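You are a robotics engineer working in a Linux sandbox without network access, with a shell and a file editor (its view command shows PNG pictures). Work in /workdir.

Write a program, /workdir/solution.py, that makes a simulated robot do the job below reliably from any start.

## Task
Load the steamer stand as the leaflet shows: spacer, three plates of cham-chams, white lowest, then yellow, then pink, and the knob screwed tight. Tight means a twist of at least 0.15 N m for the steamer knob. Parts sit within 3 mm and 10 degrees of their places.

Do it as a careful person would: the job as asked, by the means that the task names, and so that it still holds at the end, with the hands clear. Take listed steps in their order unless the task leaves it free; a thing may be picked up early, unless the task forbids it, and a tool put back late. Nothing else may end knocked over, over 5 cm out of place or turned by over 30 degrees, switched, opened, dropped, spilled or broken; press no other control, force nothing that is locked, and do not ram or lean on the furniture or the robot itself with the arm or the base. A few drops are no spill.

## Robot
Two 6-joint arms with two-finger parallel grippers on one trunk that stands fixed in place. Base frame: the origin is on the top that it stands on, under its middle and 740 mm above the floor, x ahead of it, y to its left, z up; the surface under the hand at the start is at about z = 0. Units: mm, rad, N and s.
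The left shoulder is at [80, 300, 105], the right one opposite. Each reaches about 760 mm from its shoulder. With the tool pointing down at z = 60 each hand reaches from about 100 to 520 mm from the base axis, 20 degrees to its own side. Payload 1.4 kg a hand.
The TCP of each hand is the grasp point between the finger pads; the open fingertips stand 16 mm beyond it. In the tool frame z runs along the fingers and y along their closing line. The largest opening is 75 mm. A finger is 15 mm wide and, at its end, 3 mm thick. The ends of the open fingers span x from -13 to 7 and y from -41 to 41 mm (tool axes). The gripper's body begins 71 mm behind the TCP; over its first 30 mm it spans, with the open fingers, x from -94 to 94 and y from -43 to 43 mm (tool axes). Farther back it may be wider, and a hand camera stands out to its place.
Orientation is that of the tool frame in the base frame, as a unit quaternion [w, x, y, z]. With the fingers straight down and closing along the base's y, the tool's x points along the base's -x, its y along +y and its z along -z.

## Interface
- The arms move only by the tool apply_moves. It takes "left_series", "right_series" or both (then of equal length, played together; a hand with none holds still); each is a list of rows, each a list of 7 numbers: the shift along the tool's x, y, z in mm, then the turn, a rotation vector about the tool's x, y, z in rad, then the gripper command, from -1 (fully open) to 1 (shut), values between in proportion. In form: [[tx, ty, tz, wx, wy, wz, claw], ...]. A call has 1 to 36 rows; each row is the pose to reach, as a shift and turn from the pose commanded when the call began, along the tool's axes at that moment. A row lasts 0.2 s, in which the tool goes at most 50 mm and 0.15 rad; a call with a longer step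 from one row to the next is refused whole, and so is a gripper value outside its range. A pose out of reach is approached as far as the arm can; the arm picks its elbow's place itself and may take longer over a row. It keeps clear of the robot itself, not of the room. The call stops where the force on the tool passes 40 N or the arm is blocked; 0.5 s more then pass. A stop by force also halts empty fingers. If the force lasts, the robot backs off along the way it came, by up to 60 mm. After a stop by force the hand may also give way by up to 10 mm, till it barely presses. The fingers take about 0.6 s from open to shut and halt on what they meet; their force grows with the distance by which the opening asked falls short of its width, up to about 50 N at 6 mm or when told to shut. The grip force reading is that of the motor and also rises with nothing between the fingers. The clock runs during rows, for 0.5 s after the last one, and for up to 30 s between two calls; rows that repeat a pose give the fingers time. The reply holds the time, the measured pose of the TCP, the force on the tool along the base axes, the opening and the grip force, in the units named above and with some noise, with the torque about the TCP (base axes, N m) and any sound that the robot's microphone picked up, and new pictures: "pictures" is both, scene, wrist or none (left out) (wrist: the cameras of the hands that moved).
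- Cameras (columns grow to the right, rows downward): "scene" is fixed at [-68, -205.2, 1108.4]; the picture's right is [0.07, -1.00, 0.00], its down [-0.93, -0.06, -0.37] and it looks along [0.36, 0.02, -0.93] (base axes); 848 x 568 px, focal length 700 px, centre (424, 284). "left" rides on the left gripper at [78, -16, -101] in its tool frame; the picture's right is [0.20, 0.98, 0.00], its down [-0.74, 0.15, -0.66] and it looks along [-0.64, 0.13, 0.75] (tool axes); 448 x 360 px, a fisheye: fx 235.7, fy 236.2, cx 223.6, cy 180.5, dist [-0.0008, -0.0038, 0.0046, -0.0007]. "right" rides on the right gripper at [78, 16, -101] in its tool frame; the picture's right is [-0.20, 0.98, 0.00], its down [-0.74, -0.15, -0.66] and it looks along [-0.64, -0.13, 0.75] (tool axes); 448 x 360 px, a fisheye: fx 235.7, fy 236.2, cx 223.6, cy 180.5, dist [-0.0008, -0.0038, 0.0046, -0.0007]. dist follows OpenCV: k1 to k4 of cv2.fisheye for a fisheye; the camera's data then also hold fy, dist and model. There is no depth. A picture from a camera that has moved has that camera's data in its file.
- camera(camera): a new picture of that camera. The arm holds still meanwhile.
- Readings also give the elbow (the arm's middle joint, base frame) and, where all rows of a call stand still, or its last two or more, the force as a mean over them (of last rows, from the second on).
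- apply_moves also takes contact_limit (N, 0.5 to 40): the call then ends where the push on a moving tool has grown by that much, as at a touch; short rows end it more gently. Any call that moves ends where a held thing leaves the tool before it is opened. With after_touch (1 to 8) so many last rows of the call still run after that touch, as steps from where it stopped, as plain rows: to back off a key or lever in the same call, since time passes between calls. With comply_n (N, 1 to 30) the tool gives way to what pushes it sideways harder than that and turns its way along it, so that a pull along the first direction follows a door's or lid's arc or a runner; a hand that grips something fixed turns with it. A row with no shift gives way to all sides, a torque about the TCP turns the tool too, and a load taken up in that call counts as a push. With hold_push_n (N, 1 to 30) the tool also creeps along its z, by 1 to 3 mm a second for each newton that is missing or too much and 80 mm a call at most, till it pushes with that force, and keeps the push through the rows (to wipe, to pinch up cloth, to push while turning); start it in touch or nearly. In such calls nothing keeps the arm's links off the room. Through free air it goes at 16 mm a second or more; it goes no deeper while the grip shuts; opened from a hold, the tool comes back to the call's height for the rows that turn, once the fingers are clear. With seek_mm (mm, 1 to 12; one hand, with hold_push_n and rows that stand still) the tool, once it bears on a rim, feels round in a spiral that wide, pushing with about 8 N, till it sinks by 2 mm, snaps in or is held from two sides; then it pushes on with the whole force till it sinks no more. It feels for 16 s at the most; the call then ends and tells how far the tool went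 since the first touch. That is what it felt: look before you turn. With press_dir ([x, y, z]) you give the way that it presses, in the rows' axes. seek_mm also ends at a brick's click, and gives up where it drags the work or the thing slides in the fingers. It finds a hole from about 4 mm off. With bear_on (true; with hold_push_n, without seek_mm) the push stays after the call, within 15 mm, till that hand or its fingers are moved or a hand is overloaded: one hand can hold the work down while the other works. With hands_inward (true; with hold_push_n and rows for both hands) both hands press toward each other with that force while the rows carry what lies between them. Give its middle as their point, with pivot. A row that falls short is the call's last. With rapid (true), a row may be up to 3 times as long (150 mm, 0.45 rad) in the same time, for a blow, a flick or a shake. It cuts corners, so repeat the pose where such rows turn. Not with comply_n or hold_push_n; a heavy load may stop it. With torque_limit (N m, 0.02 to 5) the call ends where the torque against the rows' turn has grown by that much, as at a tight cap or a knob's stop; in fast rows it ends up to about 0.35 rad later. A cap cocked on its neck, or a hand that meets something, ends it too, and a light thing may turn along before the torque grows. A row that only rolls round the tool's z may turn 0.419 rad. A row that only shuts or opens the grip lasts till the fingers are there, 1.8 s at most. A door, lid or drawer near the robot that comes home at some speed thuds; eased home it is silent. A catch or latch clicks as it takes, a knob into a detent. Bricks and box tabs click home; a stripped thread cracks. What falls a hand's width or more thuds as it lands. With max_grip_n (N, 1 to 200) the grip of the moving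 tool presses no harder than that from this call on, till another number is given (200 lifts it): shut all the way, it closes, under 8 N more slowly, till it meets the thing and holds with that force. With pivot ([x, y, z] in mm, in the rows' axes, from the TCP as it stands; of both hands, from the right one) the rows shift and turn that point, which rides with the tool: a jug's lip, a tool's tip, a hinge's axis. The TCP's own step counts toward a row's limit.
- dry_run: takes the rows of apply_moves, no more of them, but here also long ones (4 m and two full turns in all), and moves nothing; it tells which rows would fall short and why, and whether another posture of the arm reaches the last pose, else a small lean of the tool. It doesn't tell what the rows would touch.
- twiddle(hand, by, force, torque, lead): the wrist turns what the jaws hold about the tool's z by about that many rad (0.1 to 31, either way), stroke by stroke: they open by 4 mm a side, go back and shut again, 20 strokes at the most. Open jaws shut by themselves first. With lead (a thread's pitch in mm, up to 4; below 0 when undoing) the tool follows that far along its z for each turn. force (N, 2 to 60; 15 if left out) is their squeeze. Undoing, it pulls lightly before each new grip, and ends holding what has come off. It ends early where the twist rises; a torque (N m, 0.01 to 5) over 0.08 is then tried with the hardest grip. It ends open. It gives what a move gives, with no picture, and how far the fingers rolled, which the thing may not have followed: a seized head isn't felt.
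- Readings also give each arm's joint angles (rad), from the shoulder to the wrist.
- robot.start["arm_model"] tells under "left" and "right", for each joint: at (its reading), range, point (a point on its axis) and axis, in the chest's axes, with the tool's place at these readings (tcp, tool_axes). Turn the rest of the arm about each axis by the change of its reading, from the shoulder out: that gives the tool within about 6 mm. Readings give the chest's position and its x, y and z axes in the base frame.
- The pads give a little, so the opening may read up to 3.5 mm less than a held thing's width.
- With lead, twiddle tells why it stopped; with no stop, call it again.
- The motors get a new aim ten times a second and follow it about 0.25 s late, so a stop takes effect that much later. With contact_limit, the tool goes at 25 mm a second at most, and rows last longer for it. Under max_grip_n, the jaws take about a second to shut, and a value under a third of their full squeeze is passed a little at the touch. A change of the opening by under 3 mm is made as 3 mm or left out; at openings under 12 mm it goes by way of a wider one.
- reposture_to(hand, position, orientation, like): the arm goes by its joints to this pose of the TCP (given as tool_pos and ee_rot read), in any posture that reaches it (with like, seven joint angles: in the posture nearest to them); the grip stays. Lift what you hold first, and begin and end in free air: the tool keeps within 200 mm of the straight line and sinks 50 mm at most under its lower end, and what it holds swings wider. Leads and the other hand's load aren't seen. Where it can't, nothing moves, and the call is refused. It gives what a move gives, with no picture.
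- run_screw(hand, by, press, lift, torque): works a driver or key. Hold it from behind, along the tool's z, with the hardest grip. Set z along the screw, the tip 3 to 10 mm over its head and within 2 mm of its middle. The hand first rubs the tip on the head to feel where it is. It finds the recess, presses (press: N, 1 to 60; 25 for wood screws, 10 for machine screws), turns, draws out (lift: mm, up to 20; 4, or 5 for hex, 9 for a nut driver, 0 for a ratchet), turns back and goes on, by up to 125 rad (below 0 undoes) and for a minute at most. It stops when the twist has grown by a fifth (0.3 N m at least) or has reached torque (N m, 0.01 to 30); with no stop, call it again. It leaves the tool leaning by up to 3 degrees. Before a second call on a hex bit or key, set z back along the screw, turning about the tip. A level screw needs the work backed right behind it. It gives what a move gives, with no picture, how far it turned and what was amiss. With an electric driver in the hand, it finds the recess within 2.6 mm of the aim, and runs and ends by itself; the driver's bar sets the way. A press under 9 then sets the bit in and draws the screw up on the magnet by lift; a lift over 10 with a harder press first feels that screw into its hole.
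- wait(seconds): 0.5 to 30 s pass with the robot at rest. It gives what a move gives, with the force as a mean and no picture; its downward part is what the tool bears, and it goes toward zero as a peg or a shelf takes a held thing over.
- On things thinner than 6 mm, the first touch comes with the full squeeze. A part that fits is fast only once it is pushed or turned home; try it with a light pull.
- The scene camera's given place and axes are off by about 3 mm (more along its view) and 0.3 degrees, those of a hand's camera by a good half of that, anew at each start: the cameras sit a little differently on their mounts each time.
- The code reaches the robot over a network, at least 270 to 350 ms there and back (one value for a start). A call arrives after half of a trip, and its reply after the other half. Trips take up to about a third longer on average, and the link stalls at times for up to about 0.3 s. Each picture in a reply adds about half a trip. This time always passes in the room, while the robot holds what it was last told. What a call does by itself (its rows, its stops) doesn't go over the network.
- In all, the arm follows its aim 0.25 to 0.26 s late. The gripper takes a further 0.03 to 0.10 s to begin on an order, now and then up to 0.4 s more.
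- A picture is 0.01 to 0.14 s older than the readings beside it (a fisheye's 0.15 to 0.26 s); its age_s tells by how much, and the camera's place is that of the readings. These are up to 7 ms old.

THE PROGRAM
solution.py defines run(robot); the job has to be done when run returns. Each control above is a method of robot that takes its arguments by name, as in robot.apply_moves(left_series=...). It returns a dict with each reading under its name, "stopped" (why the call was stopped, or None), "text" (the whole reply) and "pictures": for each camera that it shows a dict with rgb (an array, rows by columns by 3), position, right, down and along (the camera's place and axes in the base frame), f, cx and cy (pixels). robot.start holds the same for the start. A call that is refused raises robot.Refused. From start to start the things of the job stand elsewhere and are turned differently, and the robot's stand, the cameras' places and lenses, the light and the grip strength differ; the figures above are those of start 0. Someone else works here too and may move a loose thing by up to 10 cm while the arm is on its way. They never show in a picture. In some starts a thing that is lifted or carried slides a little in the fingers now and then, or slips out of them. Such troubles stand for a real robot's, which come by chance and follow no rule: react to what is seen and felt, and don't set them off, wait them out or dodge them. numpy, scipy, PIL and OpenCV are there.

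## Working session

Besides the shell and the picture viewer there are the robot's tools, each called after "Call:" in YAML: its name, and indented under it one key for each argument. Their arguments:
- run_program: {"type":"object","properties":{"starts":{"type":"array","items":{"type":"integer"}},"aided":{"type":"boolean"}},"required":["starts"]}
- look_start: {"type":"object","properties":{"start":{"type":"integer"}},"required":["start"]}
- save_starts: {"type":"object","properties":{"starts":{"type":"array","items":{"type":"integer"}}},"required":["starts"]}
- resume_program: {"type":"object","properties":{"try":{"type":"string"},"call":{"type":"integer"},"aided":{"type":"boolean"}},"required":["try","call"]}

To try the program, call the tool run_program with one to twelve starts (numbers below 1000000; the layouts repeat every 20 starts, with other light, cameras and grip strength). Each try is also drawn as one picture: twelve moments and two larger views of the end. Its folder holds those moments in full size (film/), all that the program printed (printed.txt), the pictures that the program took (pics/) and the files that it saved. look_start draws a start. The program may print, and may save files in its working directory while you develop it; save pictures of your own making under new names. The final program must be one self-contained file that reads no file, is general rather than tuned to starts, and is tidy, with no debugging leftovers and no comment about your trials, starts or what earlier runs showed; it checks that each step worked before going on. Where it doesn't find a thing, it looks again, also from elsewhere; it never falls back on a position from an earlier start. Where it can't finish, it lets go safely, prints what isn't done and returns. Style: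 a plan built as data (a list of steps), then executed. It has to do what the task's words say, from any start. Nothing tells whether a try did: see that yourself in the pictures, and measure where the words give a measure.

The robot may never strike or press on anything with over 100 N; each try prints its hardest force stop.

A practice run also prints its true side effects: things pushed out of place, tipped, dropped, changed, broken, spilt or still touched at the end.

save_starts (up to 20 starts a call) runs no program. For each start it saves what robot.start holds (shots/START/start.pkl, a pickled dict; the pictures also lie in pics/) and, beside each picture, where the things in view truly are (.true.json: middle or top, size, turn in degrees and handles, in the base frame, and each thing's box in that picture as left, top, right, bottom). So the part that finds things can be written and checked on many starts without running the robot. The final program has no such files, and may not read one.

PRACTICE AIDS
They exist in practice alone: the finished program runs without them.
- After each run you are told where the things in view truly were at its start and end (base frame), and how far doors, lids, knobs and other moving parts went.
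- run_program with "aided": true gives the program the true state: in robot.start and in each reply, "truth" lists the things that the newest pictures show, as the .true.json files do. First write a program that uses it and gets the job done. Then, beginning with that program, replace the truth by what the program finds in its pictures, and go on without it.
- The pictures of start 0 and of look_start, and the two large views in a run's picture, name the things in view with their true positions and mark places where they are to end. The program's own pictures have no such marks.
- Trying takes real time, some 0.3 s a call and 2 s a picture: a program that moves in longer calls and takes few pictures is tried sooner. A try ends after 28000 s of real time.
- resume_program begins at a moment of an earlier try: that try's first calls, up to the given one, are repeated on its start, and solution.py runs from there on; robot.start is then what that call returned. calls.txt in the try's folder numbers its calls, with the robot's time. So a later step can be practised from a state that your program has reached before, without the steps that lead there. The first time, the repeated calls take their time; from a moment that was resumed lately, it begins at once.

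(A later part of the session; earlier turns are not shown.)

View /workdir/runs/041_start82/film.png

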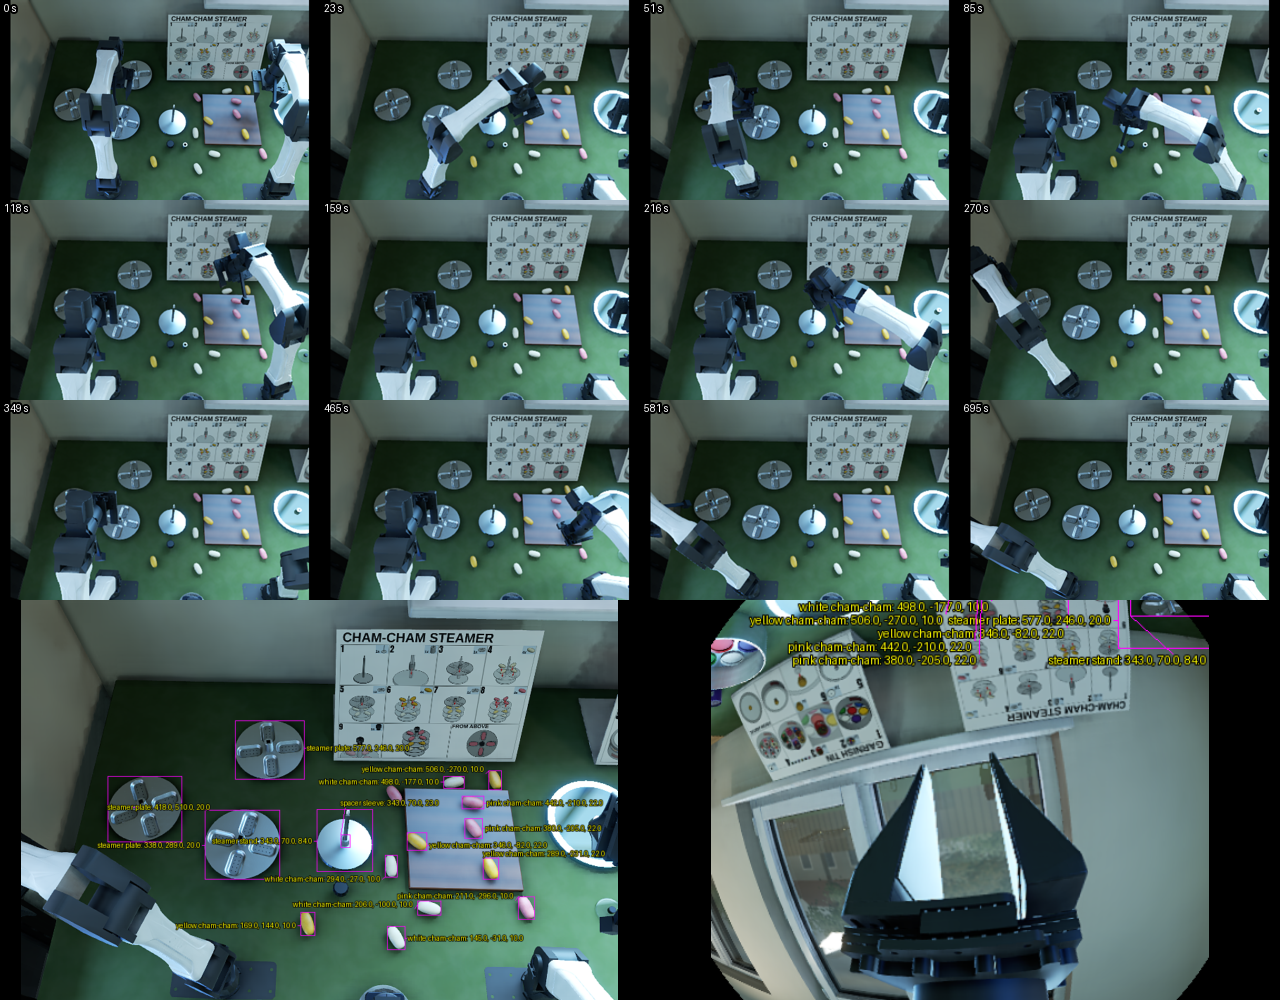

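```bash
cd /workdir/dev; wc -l src/*.py; cat src/i_job.py
```

```text
   206 src/a_kin.py
   199 src/b_room.py
   358 src/c_arm.py
   206 src/d_view.py
   230 src/e_parts.py
   292 src/f_find.py
   198 src/g_survey.py
   250 src/h_choose.py
   411 src/i_job.py
    43 src/z_run.py
  2393 total


# ---------------------------------------------------------------- handling things

SQUEEZE = {"sweet": 4.4, "spacer": 30, "plate": 200, "knob": 30}
IN_HAND = {"sweet": loose(2, 2, 0.15, 0.2), "spacer": loose(1, 2, 0.04), "plate": loose(4, 4, 0.1), "knob": loose(1, 2, 0.04)}
PECKS = np.vstack([np.zeros(3), circle(1.8, 0, 6)[0], circle(3.6, 0, 10)[0]])
FLAT_WIDTH = 23.35
THREAD_START, PITCH = 161.0, 1.0
TOWING_PUSH, RUNNING_PUSH, TIGHTENING_PUSH, SEATING_TORQUE = 2.0, 3.0, 14.0, 0.2


class Hands(Scout):
    """Picks things up and sets them down."""

    def __init__(self, room, eyes):
        super().__init__(room, eyes)
        self.planner = Planner(room, self)

    @property
    def stand(self):
        return self.room.one("stand")

    def sight_stack(self, arm):
        """Measure the stand, or the plate on top of it, with this arm's camera."""
        target = self.room.top or self.stand
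        stack = [thing for thing in self.room.things if thing.stacked] + [self.stand]
        for count in (2, 3):
            views = self.tour(arm, target.at + 20 * UP, count, stack, (190, 230, 280))
            if sum(target in view.seen for view in views) >= count - 1:
                return
        self.eyes.find_stack(views + self.tour(arm, target.at, 3, stack, (300, 350, 400)))
        raise Setback(f"the {target} is not where it was")

    def glide(self, arm, T, step=8.0):
        if not arm.slide(T, step):
            raise Setback(f"the {arm.side} hand was held up")

    def come_down(self, arm, T):
        self.glide(arm, backed_off(T, 8))
        arm.slide(T, 3, backed_off(T, 8))
        return arm.settle(T, 0.6, 5)

    def take(self, move):
        """Look at the thing once more from just above, grip it and lift it."""
        arm, thing = move.arm, move.thing
        planned, roll, colour = thing.T, thing.roll, thing.colour
        self.use(arm)
        above = backed_off(planned @ move.grasp, RISE)
        arm.width = max(looking_width(arm, above), move.opening)
        if thing not in self.look_from(arm, above).seen:
            self.find_again(arm, thing)
            arm.travel(above)
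        turn = wrap(yaw_of(thing.T) - yaw_of(planned), math.pi if thing.kind == "sweet" else QUARTER)
        turn *= thing.kind in ("sweet", "plate")
        if (gap(thing.at, planned[:3, 3]) > 6 or abs(turn) > rad(15) or thing.colour != colour
                or (thing.roll != roll and thing.roll_is_sure)):
            raise Setback(f"the {thing} lies otherwise than thought")
        T = upright(thing.at, yaw_of(planned) + turn) @ move.grasp
        arm.grip(move.opening)
        if norm(self.come_down(arm, T)) > 4:
            raise Setback(f"the hand cannot get down to the {thing}")
        opening = arm.grip(0, SQUEEZE[thing.kind], 8)
        if not GRASPS[thing.kind].width - 7 < opening < move.width + 4:
            self.let_go(arm, move.opening)
            raise Setback(f"the grip on the {thing} failed")
        if thing.kind == "sweet" and move.width == 2 * SWEET_HALVES[1] and not move.relay and opening < FLAT_WIDTH:
            thing.votes[0] = thing.votes.max() - 50
            self.let_go(arm, move.opening)
            raise Setback(f"the {thing} lies on its side")
        arm.held, arm.hold = thing, inverse(arm.T) @ thing.T
        arm.hold[1, 3] = 0.0
        thing.mark, thing.seats = None, []
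        self.glide(arm, backed_off(T, RISE))

    def find_again(self, arm, thing):
        """Make sure of a thing that the last picture should have shown."""
        for view in self.tour(arm, thing.at, 3, [thing], until=lambda view: thing in view.seen or thing not in self.room.things):
            if thing in view.seen:
                return
        self.eyes.forget(thing)
        raise Setback(f"the {thing} is not where it was")

    @staticmethod
    def check_grip(arm):
        if arm.opening < GRASPS[arm.held.kind].width - 8:
            raise Setback(f"the {arm.held} is no longer in the hand")

    def inspect(self, arm):
        """Measure how the held thing sits in the fingers."""
        view, thing = self.eyes.look(arm), arm.held
        self.check_grip(arm)
        clear = view if thing.kind == "plate" else view.unmasked().without([self.room.one("stand")], thing.at)
        if fit := FITS[thing.kind](clear, view.tool @ arm.hold, IN_HAND[thing.kind]):
            change = difference(inverse(view.tool) @ fit.T, arm.hold)
            trust = np.interp(norm(change[:3]), (1.5, 3), (0.4, 1)) if thing.kind == "sweet" else 1
            arm.hold = nudged(arm.hold, trust * change)
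        return view

    def let_go(self, arm, opening):
        arm.grip(opening, 200, 3)
        arm.held = None
        arm.slide(backed_off(arm.T, 20), 6)

    def bring(self, move, goal):
        """Carry the held thing to just above its goal, and look at both."""
        move.arm.travel(backed_off(goal @ move.grasp, RISE + 2))
        return self.inspect(move.arm)

    def set_down(self, move, goal, level):
        """Lower the held thing to its goal with the fingertips above the level, and let go of it."""
        arm, thing = move.arm, move.thing
        T = goal @ inverse(arm.hold)
        if thing.kind == "sweet":
            got = goal @ move.grasp @ arm.hold
            T = upright(goal[:3, 3], wrap(yaw_of(goal) - yaw_of(got), math.pi)) @ shifted(goal @ move.grasp, -got[:3, 3])
            T = shifted(T, max(15 * abs(got[2, 0]), 6 * thing.askew) * UP)
        T = landing(T, move.width, level)
        self.come_down(arm, T)
        self.check_grip(arm)
        self.let_go(arm, move.width + LETTING_GO)
        return T

    def put_aside(self, move):
        arm, thing, spot = move.arm, move.thing, move.goal[:3, 3]
        lies_flat = FLAT_WIDTH < arm.opening < 30
        self.bring(move, move.goal)
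        T = self.set_down(move, move.goal, BOARD_TOP * (self.room.off_board(spot) < 0))
        thing.votes = 25.0 * (ROLLS == 0) * lies_flat
        self.room.put(thing, upright(spot, yaw_of(move.goal)))
        self.look_back(arm, T)

    def look_back(self, arm, T):
        """Rise from where a thing was set down, and look at it."""
        arm.width = looking_width(arm, backed_off(T, RISE))
        self.glide(arm, backed_off(T, RISE))
        return self.eyes.look(arm)

    def tow(self, plate, arm, T, shift):
        """Hook the shut fingers into a pocket of a plate that is too far off, and draw it nearer."""
        planned = plate.T
        arm.width = LOOKING
        if plate not in self.look_from(arm, backed_off(T, RISE)).seen:
            self.find_again(arm, plate)
            arm.travel(backed_off(T, RISE))
        if gap(plate.at, planned[:3, 3]) > 6 or abs(wrap(yaw_of(plate.T) - yaw_of(planned), QUARTER)) > rad(8):
            raise Setback("the plate lies otherwise than thought")
        arm.grip(0, SQUEEZE["sweet"], 5)
        self.come_down(arm, T)
        arm.slide(shifted(T, shift), 5, T, push=TOWING_PUSH)
        self.glide(arm, shifted(T, shift + RISE * UP))
        arm.grip(LOOKING, 200)
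        plate.T = shifted(planned, shift)
        self.eyes.forget(plate)
        self.eyes.look(arm)

    def carry_stand(self, arm, T, shift):
        """Take the stand by its stud, bear its weight and set it down a little way off."""
        stand, before = self.stand, self.stand.T
        weight = 9.81 * sum(MASS.get(thing.kind, SMALL_MASS) for thing in self.room.things if thing.stacked or thing is stand)
        self.sight_stack(arm)
        if gap(stand.at, before[:3, 3]) > 6:
            raise Setback("the stand is not where it was")
        T, arm.width = shifted(T, stand.at - before[:3, 3]), PEEPING
        arm.travel(backed_off(T, RISE))
        self.come_down(arm, T)
        if arm.grip(0, 200, 6) > 3:
            raised, along = np.r_[eased(10), np.ones(20), 1 - eased(10)], np.r_[np.zeros(12), eased(16), np.ones(12)]
            arm.send(arm.reach(shifted(T, np.outer(along, shift) + np.outer(raised, 8 * UP))), -weight * raised)
            self.room.move_stand(shifted(stand.T, (arm.T - T)[:3, 3] * (1, 1, 0)))
        self.let_go(arm, PEEPING)
        self.sight_stack(arm)

    def shift(self, thing):
        """Move a thing to an open spot."""
        if not (move := self.planner.relay(thing)):
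            raise Setback(f"no way to take hold of the {thing}")
        self.take(move)
        self.put_aside(move)

    def free_up(self, things):
        """Help things that cannot be taken: tow them, or move the stand or a neighbour away. Failing that, doubt them."""
        for thing in things:
            if self.room.top and gap(thing.parts()[0], self.stand.at).min() < PLATE_RIM + 35 and not thing.plate:
                if moving := self.planner.stand_aside(thing):
                    return self.carry_stand(*moving)
            if thing.kind == "plate" and min(gap(thing.at, foot) for foot in FOOT.values()) > 550:
                if towing := self.planner.tow(thing):
                    return self.tow(thing, *towing)
            for other in sorted(self.room.loose(), key=lambda other: other.distance(thing.at[None])[0]):
                if other is not thing and other.distance(thing.at[None])[0] < 60 and (move := self.planner.relay(other)):
                    self.take(move)
                    return self.put_aside(move)
        self.eyes.forget(things[0])
        raise Setback(f"no way to take hold of the {things[0]}")

    def choose(self, candidates, base, places, onward):
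        """A move that takes one of candidates() straight to one of the places on the base, and that place.
        Stops on the way are made first."""
        for _ in range(8):
            self.search()
            things, goals = candidates(), base.T @ places
            if not (move := self.planner.best(things, goals, {arm: onward(arm, goals) for arm in self.arms})):
                self.free_up(things)
            elif move.thing.kind == "sweet" and not move.thing.askew and self.make_sure_of_roll(move.thing):
                continue
            elif move.relay:
                self.take(move)
                self.put_aside(move)
            else:
                return move, places[norm(goals - move.goal, axis=(1, 2)).argmin()]
        raise Setback("no move was found")

    def get_clear(self):
        """Bring the hands into the clear and put down what they hold."""
        for arm in self.room.arms:
            thing = arm.held
            if thing and arm.grip(0, rows=3) < GRASPS[thing.kind].width - 8:
                thing.T, arm.held = arm.T, None
                self.eyes.forget(thing)
            if not arm.held:
                arm.grip(max(arm.opening, 34), 200)
            for _ in range(12):
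                above = backed_off(arm.T, 15)
                if arm.travel_clearance(arm.q)[0] > 2 or arm.leeway(arm.reach(above)) < 0 or not arm.slide(above):
                    break
            if arm.held:
                self.put_aside(self.planner.rid(arm))

    def recover(self):
        """After a setback: empty the hands, find what is lost and take stray cham-chams off the plates."""
        self.get_clear()
        self.search()
        for thing in self.room.loose("sweet"):
            if thing.plate:
                self.shift(thing)


class Job(Hands):
    """The steps of the leaflet. Each goes on from where an earlier attempt left off."""

    def survey(self):
        for arm in self.room.arms:
            if arm.T[2, 3] < 200:
                arm.slide(pose([*arm.T[:2, 3], 215], hand_axes(0, rad(30))), 15)
            arm.take_stock()
        self.calibrate()
        self.find_small_things()
        self.eyes.anywhere = True

    def make_room(self):
        """Move away what the plates on the stand would cover or cut off."""
        for thing in self.room.loose():
            if thing.kind != "plate" and thing in self.room.things and self.planner.cut_off(thing):
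                self.shift(thing)

    def bring_to_rod(self, kind):
        """Take a part and enter the stud in its bore. Returns the arm, and the tool's pose for a height and turn."""
        planner = self.planner

        def candidates():
            return [thing for thing in self.room.loose(kind) if planner.shaded(thing)] or self.room.loose(kind)

        move, _ = self.choose(candidates, self.stand, upright(ON_THE_ROD * UP, QUARTER * np.arange(4)),
                              lambda arm, goals: planner.onto_rod(arm, goals, kind))
        arm = move.arm
        if kind == "plate":
            self.sight_stack(arm)
        self.take(move)
        if kind != "plate":
            self.sight_stack(arm)
        yaw = yaw_of(move.goal) + wrap(yaw_of(self.stand.T) - yaw_of(move.goal), QUARTER)
        arm.travel(upright([*self.stand.at[:2], OVER_THE_ROD], yaw) @ move.grasp)
        self.inspect(arm)
        if kind != "plate":
            yaw = yaw_of(arm.T @ arm.hold)
        for peck in PECKS:
            def at(height, turn=0.0, axis=self.stand.at + peck):
                return upright([*axis[:2], height], yaw + turn) @ inverse(arm.hold)

            self.glide(arm, at(STUD_TOP + 3), 4)
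            arm.settle(at(STUD_TOP + 3), 0.5, 6)
            arm.slide(at(STUD_TOP - 11), 2, at(STUD_TOP + 3))
            if self.height(arm) < STUD_TOP - 3:
                return arm, at
        raise Setback(f"the {kind} does not go on the rod")

    @staticmethod
    def height(arm):
        return (arm.T @ arm.hold)[2, 3]

    def thread(self, kind, count):
        """Slide a spacer or plate down the square rod, turning it until its bore fits."""
        room = self.room
        while len(room.stacked(kind)) < count:
            arm, at = self.bring_to_rod(kind)
            thing, last = arm.held, at(STUD_TOP - 11)
            low, high = swing(arm, at(ROD_TOP), rad(52), arm.opening, [thing])
            sweep = [np.arange(0, end, np.copysign(0.14, end))[1:] for end in sorted((low, high), key=abs) if end]
            for turn in [0, *(rad([6, -6, 12, -12]) if kind == "plate" else []), *np.concatenate([[], *sweep])]:
                arm.slide(at(ROD_TOP - 12, turn), 3, last)
                last = at(ROD_TOP - 12, turn)
                if self.height(arm) < ROD_TOP - 4:
                    break
            else:
                raise Setback(f"the {kind} does not slide down the rod")
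            heights = np.arange(ROD_TOP - 12, room.next_seat, -2.0)
            free = arm.clearance(arm.reach(np.array([at(z, turn) for z in heights])), arm.opening + LETTING_GO,
                                 room.stacked("plate"))
            lowest = heights[max(np.argmax(np.r_[free < 1, True]) - 1, 0)]
            arm.slide(at(lowest, turn), 6, last)
            if self.height(arm) > lowest + 6:
                raise Setback(f"the {kind} sticks on the rod")
            self.room.move_stand(upright(self.stand.at, yaw_of(arm.T @ arm.hold)))
            room.stack(thing, pose(room.next_seat * UP))
            self.let_go(arm, arm.opening + LETTING_GO + 4)
            self.glide(arm, at(OVER_THE_ROD - 20, turn))
            arm.width = LOOKING
            self.sight_stack(arm)

    def sits_well(self, thing):
        """Whether a cham-cham has been seen to lie true in a pocket of the top plate."""
        off = inverse(self.room.top.seat @ POCKETS) @ thing.seat
        return thing.seats and ((norm(off[:, :2, 3], axis=1) < 2.4) & (np.abs(wrap(yaw_of(off), math.pi)) < rad(7))).any()

    def check_seat(self, thing):
        """Look at a laid cham-cham from several sides if need be, and take it out again if it lies amiss."""
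        enough, seat = len(thing.seats) + 3, thing.seat

        def decided(view=None):
            return self.sits_well(thing) or len(thing.seats) >= enough

        for arm in sorted(self.arms, key=lambda arm: arm.parked):
            if not decided():
                self.tour(arm, thing.at, 3, [thing], (190, 230), until=decided)
        if len(thing.seats) >= 3 and not self.sits_well(thing):
            self.room.put(thing, thing.T, self.room.top)
            if self.planner.relay(thing):
                raise Setback(f"a {thing} does not sit in its pocket")
            print(f"A {thing} seems to lie a little off its place and cannot be taken out again.")
            self.room.stack(thing, seat)

    def fill(self, colour):
        """Lay the four cham-chams of a colour in the top plate's pockets."""
        room, top = self.room, self.room.top
        while len(laid := room.stacked("sweet", colour)) < len(POCKETS):
            empty = np.array([P for P in POCKETS if all(gap((top.T @ P)[:3, 3], other.at) > 20 for other in laid)])
            pockets = np.concatenate([empty, empty @ upright((0, 0, 0), math.pi)])
            move, pocket = self.choose(lambda: room.loose("sweet", colour), top, pockets, self.planner.into_pockets)
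            self.take(move)
            if top not in (view := self.bring(move, top.T @ pocket)).seen:
                self.sight_stack(move.arm)
                view = self.bring(move, top.T @ pocket)
            goal = (view.place(top) if top in view.seen else top.T) @ pocket
            T = self.set_down(move, goal, goal[2, 3] - pocket[2, 3] + PLATE_TOP)
            room.stack(move.thing, top.seat @ pocket)
            self.look_back(move.arm, T)
        for thing in laid:
            self.check_seat(thing)

    def start_knob(self):
        """Set the knob on the stud."""
        if not self.room.stacked("knob"):
            arm, at = self.bring_to_rod("knob")
            self.room.stack(arm.held, pose(THREAD_START * UP))
            self.let_go(arm, KNOB_OPENING)
            self.glide(arm, at(OVER_THE_ROD + 10))

    def screw(self):
        """Turn the knob down stroke by stroke. It is tight once the stand, pressed to the table, turns along."""
        knob = self.room.one("knob")
        arm, grasp, low, high = self.planner.strokes(knob)
        self.sight_stack(arm)
        yaw = yaw_of(grasp)

        def at(turn):
            return upright(knob.at, turn) @ grasp

        def twist(end, push, **limit):
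            start = wrap(yaw_of(arm.T) - yaw)
            turns = np.r_[[start] * 3, start + (end - start) * eased(2 + int(abs(end - start) / 0.09)), [end] * 3]
            ramp = np.minimum(np.arange(1, len(turns) + 1), np.arange(len(turns))[::-1]) / 3
            return arm.send(arm.reach(at(turns)), push * np.minimum(ramp, 1), **limit)

        arm.width = KNOB_OPENING
        arm.travel(backed_off(at(high), RISE))
        self.come_down(arm, at(high))
        for _ in range(60):
            before, near_the_end = yaw_of(self.stand.T), knob.seat[2, 3] < self.room.next_seat + 1.2
            if arm.grip(0, 50, 4) < 26:
                raise Setback("the knob is not on the stud")
            if not near_the_end:
                twist(low, RUNNING_PUSH)
            elif not twist(low, TIGHTENING_PUSH, torque_limit=SEATING_TORQUE):
                twist(max(wrap(yaw_of(arm.T) - yaw) - rad(30), low), TIGHTENING_PUSH)
            sunk = PITCH * (high - wrap(yaw_of(arm.T) - yaw)) / (2 * math.pi)
            self.room.stack(knob, pose(max(knob.seat[2, 3] - sunk, self.room.next_seat) * UP))
            arm.grip(KNOB_OPENING, 200, 3)
            twist(high, 0)
            self.eyes.look(arm)
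            if abs(wrap(yaw_of(self.stand.T) - before, QUARTER)) > rad(9):
                if near_the_end:
                    return self.glide(arm, backed_off(arm.T, RISE))
                self.room.stack(knob, pose(self.room.next_seat * UP))
            arm.settle(at(high), 0.8, 2)
        raise Stuck("the knob does not get tight")

    def clear_hands(self):
        for arm in self.room.arms:
            arm.width = 0 if arm.held else WIDEST
            arm.park()
```

```bash
cd /workdir/dev; cat src/z_run.py; cat src/b_room.py
```

```text
# ---------------------------------------------------------------- the plan

Step = namedtuple("Step", "what action arguments")
ATTEMPTS = 25

PLAN = [Step("find the parts", Job.survey, ()),
        Step("put the spacer on the stand", Job.thread, ("spacer", 1)),
        Step("clear the space round the stand", Job.make_room, ())]
for level, colour in enumerate(COLOURS, 1):
    PLAN += [Step(f"put plate {level} on the stand", Job.thread, ("plate", level)),
             Step(f"lay the {colour} cham-chams in it", Job.fill, (colour,))]
PLAN += [Step("set the knob on the stud", Job.start_knob, ()),
         Step("screw the knob tight", Job.screw, ()),
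         Step("take the hands away", Job.clear_hands, ())]


def perform(job, step, setbacks):
    for attempt in range(ATTEMPTS):
        try:
            if attempt:
                job.recover()
            return step.action(job, *step.arguments)
        except setbacks as setback:
            print(f"{step.what}: {setback}")
    raise Stuck("too many setbacks")


def run(robot):
    room = Room()
    room.arms = [Arm(robot, side, room) for side in FOOT]
    job, setbacks = Job(room, Eyes(room)), (Setback, robot.Refused, np.linalg.LinAlgError)
    for done, step in enumerate(PLAN):
        try:
            perform(job, step, setbacks)
        except Stuck as stuck:
            for action in (job.get_clear, job.clear_hands):
                with contextlib.suppress(Stuck, *setbacks):
                    action()
            print(f"Giving up ({stuck}). Not done:", "; ".join(step.what for step in PLAN[done:]))
            return
    print("Done.")


# ---------------------------------------------------------------- the things and the room

PLATE_RIM, PLATE_TOP, POCKET_FLOOR, POCKET_OUT, HUB_HEIGHT = 80.0, 10.2, 3.2, 46.0, 40.0
BASE_RIM, SPACER_SEAT, ROD_TOP, STUD_TOP = 60.0, 11.0, 152.0, 168.0
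SLEEVE_RADIUS, SPACER_HEIGHT, BORE_HALF = 9.0, 24.0, 4.2
KNOB_RADIUS, KNOB_HEIGHT = 16.0, 32.0
SWEET_HALVES = np.array([23.0, 12.0, 10.0])
BOARD_HALF, BOARD_TOP = 120.0, 12.0

# The ways a cham-cham can lie, as rolls about its length, and the height of its middle in each.
ROLLS, ROLL_HEIGHTS = rad([0, 47, -47, 90]), np.array([10.0, 11.7, 11.7, 12.0])

# Each kind as cylinders (radius, bottom, top) about its own z; a cham-cham is a capsule about its x.
CYLINDERS = {
    "stand": [(BASE_RIM, 0, 9), (5.7, 0, STUD_TOP)],
    "plate": [(PLATE_RIM, 0, PLATE_TOP), (SLEEVE_RADIUS, 0, HUB_HEIGHT)],
    "spacer": [(SLEEVE_RADIUS, 0, SPACER_HEIGHT)],
    "knob": [(KNOB_RADIUS, 0, KNOB_HEIGHT)],
    "stack": [(PLATE_RIM, 33, 140), (KNOB_RADIUS, 0, 190)],
}


def turned(*rings):
    """Points on a round part, from rings of (radius, height)."""
    return np.vstack([circle(radius, height, 36)[0] for radius, height in rings])


def sweet_cloud():
    """Points on a cham-cham, a blunt ellipsoid."""
    along, around = grid(np.linspace(-QUARTER, QUARTER, 29), np.arange(28) * math.pi / 14).T
    way = np.c_[np.sin(along), np.cos(along) * np.cos(around), np.cos(along) * np.sin(around)]
    return way / norm(np.c_[way[:, 0], norm(way[:, 1:], 2.3, axis=1)], 2.5, axis=1)[:, None] * SWEET_HALVES


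CLOUDS = {
    "sweet": sweet_cloud(),
    "spacer": turned((SLEEVE_RADIUS, 0), (SLEEVE_RADIUS, SPACER_HEIGHT)),
    "knob": turned((13, 16), (15.6, 18.5), (15.6, 29), (13, KNOB_HEIGHT)),
    "neck": turned((9.8, 0), (9.8, 16)),
}
POCKETS = upright(POCKET_OUT * flat(QUARTER * np.arange(4)) + (POCKET_FLOOR + SWEET_HALVES[2]) * UP, QUARTER * np.arange(4))


class Landmark:
    """A place where something rests for a while; sightings of it also calibrate the arms."""

    def __init__(self, T, height=0.0, doubt=0.2):
        self.place, self.height, self.doubt = np.array([*T[:2, 3], height, yaw_of(T)]), height, doubt

    @property
    def T(self):
        return upright(self.place[:3], self.place[3])


class Thing:
    """It rests at its `mark`, or is held, or sits at its `seat` in the stand's frame (`seats`: as measured)."""

    def __init__(self, kind, T, colour=None):
        self.kind, self.colour, self.T = kind, colour, T
        self.mark, self.seat, self.seats, self.hues, self.plain_sights = None, None, [], [], 0
        self.bed, self.plate, self.askew, self.votes = 0.0, None, False, np.zeros(len(ROLLS))

    def __str__(self):
        return f"{self.colour} cham-cham" if self.colour else self.kind

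    @property
    def at(self):
        return self.T[:3, 3]

    @property
    def stacked(self):
        return self.seat is not None

    @property
    def roll(self):
        return 0.0 if self.askew else ROLLS[self.votes.argmax()]

    @property
    def roll_is_sure(self):
        return np.diff(np.sort(self.votes))[-1] >= 12

    def distance(self, points):
        x, y, z = np.moveaxis(carry(inverse(self.T), points), -1, 0)
        if self.kind == "sweet":
            return np.sqrt(np.maximum(np.abs(x) - 11, 0)**2 + y**2 + (1.15 * z)**2) - 12
        if self.kind == "board":
            return outside(outside(np.abs(x) - BOARD_HALF, np.abs(y) - BOARD_HALF), z - BOARD_TOP + 4)
        out = np.hypot(x, y)
        return np.min([outside(out - r, np.maximum(low - z, z - high)) for r, low, high in CYLINDERS[self.kind]], 0)

    def parts(self):
        """The convex clouds of points that make it up."""
        if self.kind == "sweet":
            return [carry(self.T, CLOUDS["sweet"][::5])]
        return [carry(self.T, turned((r, low), (r, high))) for r, low, high in CYLINDERS.get(self.kind, ())]

    def spheres(self):
        if self.kind == "sweet":
            return np.array([(x, 0, 0, 11) for x in (-12, 0, 12)], float)
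        r, low, high = CYLINDERS[self.kind][-1]
        core = [(0, 0, z, r + 1) for z in np.arange(low + r, high, r)]
        r, low, high = CYLINDERS[self.kind][0]
        disc = [(*(out * flat(a))[:2], high / 2, 7) for out in np.arange(r - 6, 20, -18)
                for a in np.linspace(0, 2 * math.pi, int(out / 2.5), endpoint=False)]
        return np.array(core + disc, float)


class Room:
    """What the arms must keep clear of: the things, the walls, low clutter and upright cards."""

    CELL, CLUTTER, FAR = 4.0, 50.0, 505.0
    SPOTS = grid(np.arange(-100, 800, CELL), np.arange(-900, 1000, CELL), [0]).reshape(225, 475, 3)

    def __init__(self):
        self.things, self.arms, self.found_at = [], [], []
        self.left_wall, self.back_wall = 420.0, 740.0
        by_a_foot = np.min([gap(self.SPOTS, foot) for foot in FOOT.values()], 0) < 130
        self.heights = np.where(by_a_foot, 0, STUD_TOP + 4)
        self.to_cards = self.FAR - self.SPOTS[..., 0]

    def all(self, kind, colour=None):
        return [t for t in self.things if t.kind == kind and colour in (None, t.colour)]

    def one(self, kind):
        return next(iter(self.all(kind)), None)

    def loose(self, kind=None, colour=None):
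        return [t for t in self.things if t.kind not in ("stand", "board") and t.mark
                and kind in (None, t.kind) and colour in (None, t.colour)]

    def stacked(self, kind, colour=None):
        return [t for t in self.all(kind, colour) if t.stacked]

    @property
    def top(self):
        return max(self.stacked("plate"), key=lambda plate: plate.seat[2, 3], default=None)

    @property
    def next_seat(self):
        """The height at which the next part will sit on the rod."""
        return SPACER_SEAT + SPACER_HEIGHT * len(self.stacked("spacer")) + HUB_HEIGHT * len(self.stacked("plate"))

    def off_board(self, points):
        """How far outside the board's edge the points lie."""
        if not (board := self.one("board")):
            return np.full(np.shape(points)[:-1], 999.0)
        return outside(*np.moveaxis(np.abs(carry(inverse(board.T), points))[..., :2] - BOARD_HALF, -1, 0))

    def lay(self, thing):
        """Work out what a resting thing lies on, and so how high it is."""
        off = self.off_board(carry(thing.T, [(0, 0, 0), (-12, 0, 0), (12, 0, 0)]))
        thing.bed = BOARD_TOP * (off[0] < -4)
        thing.askew = thing.kind == "sweet" and off[0] >= -4 and off.min() < 17
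        height = thing.bed + (ROLL_HEIGHTS[thing.votes.argmax()] if thing.kind == "sweet" else 0)
        thing.mark.height, thing.mark.doubt = (13.0, 3.0) if thing.askew else (height, 0.5 if thing.kind == "sweet" else 0.2)
        if thing.plate:
            pockets = carry(thing.plate.T, POCKETS[:, :3, 3])
            thing.askew, sunk = True, gap(pockets, thing.at).min() < 6
            thing.mark.height, thing.mark.doubt = (pockets[0, 2], 1.0) if sunk else (pockets[0, 2] + 6, 3.0)

    def put(self, thing, T, plate=None):
        thing.T, thing.seat, thing.mark, thing.plate = T, None, Landmark(T, T[2, 3]), plate
        self.lay(thing)

    def stack(self, thing, seat):
        thing.T, thing.seat, thing.mark = self.one("stand").T @ seat, seat, None

    def move_stand(self, T):
        self.one("stand").mark = Landmark(T)
        self.update()

    def update(self):
        """Bring each thing to where its landmark, or the stand's, now is."""
        for thing in sorted(self.things, key=lambda thing: thing.stacked):
            if thing.mark:
                thing.T = thing.mark.T
                self.lay(thing)
            elif thing.stacked:
                thing.T = self.one("stand").T @ thing.seat

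    def cells(self, points):
        index = np.round((points - self.SPOTS[0, 0]) / self.CELL).astype(int)
        return tuple(np.clip(index[..., k], 0, self.SPOTS.shape[k] - 1) for k in (0, 1))

    def clearance(self, points, radii, skip=(), floor=0.0):
        """The least gap between each set of spheres and the room. The cards lean back."""
        x, y, z = np.moveaxis(points, -1, 0)
        ground = self.heights[self.cells(points)]
        cards = np.maximum(self.to_cards[self.cells(points - z[..., None] * (0.2, 0, 0))], z - 280)
        free = np.min([z - floor, self.left_wall - y, self.back_wall - x, np.hypot(x, y) - 55,
                       np.where(ground > 0, z - ground, 99), cards], 0)
        low, high = points.reshape(-1, 3).min(0), points.reshape(-1, 3).max(0)
        for thing in self.things:
            reach = 80 + {"board": 170, "stand": 170, "stack": 190, "plate": 80}.get(thing.kind, 32)
            if thing not in skip and (thing.at > low - reach).all() and (thing.at < high + reach).all():
                free = np.minimum(free, thing.distance(points))
        return (free - radii).min(-1)
```

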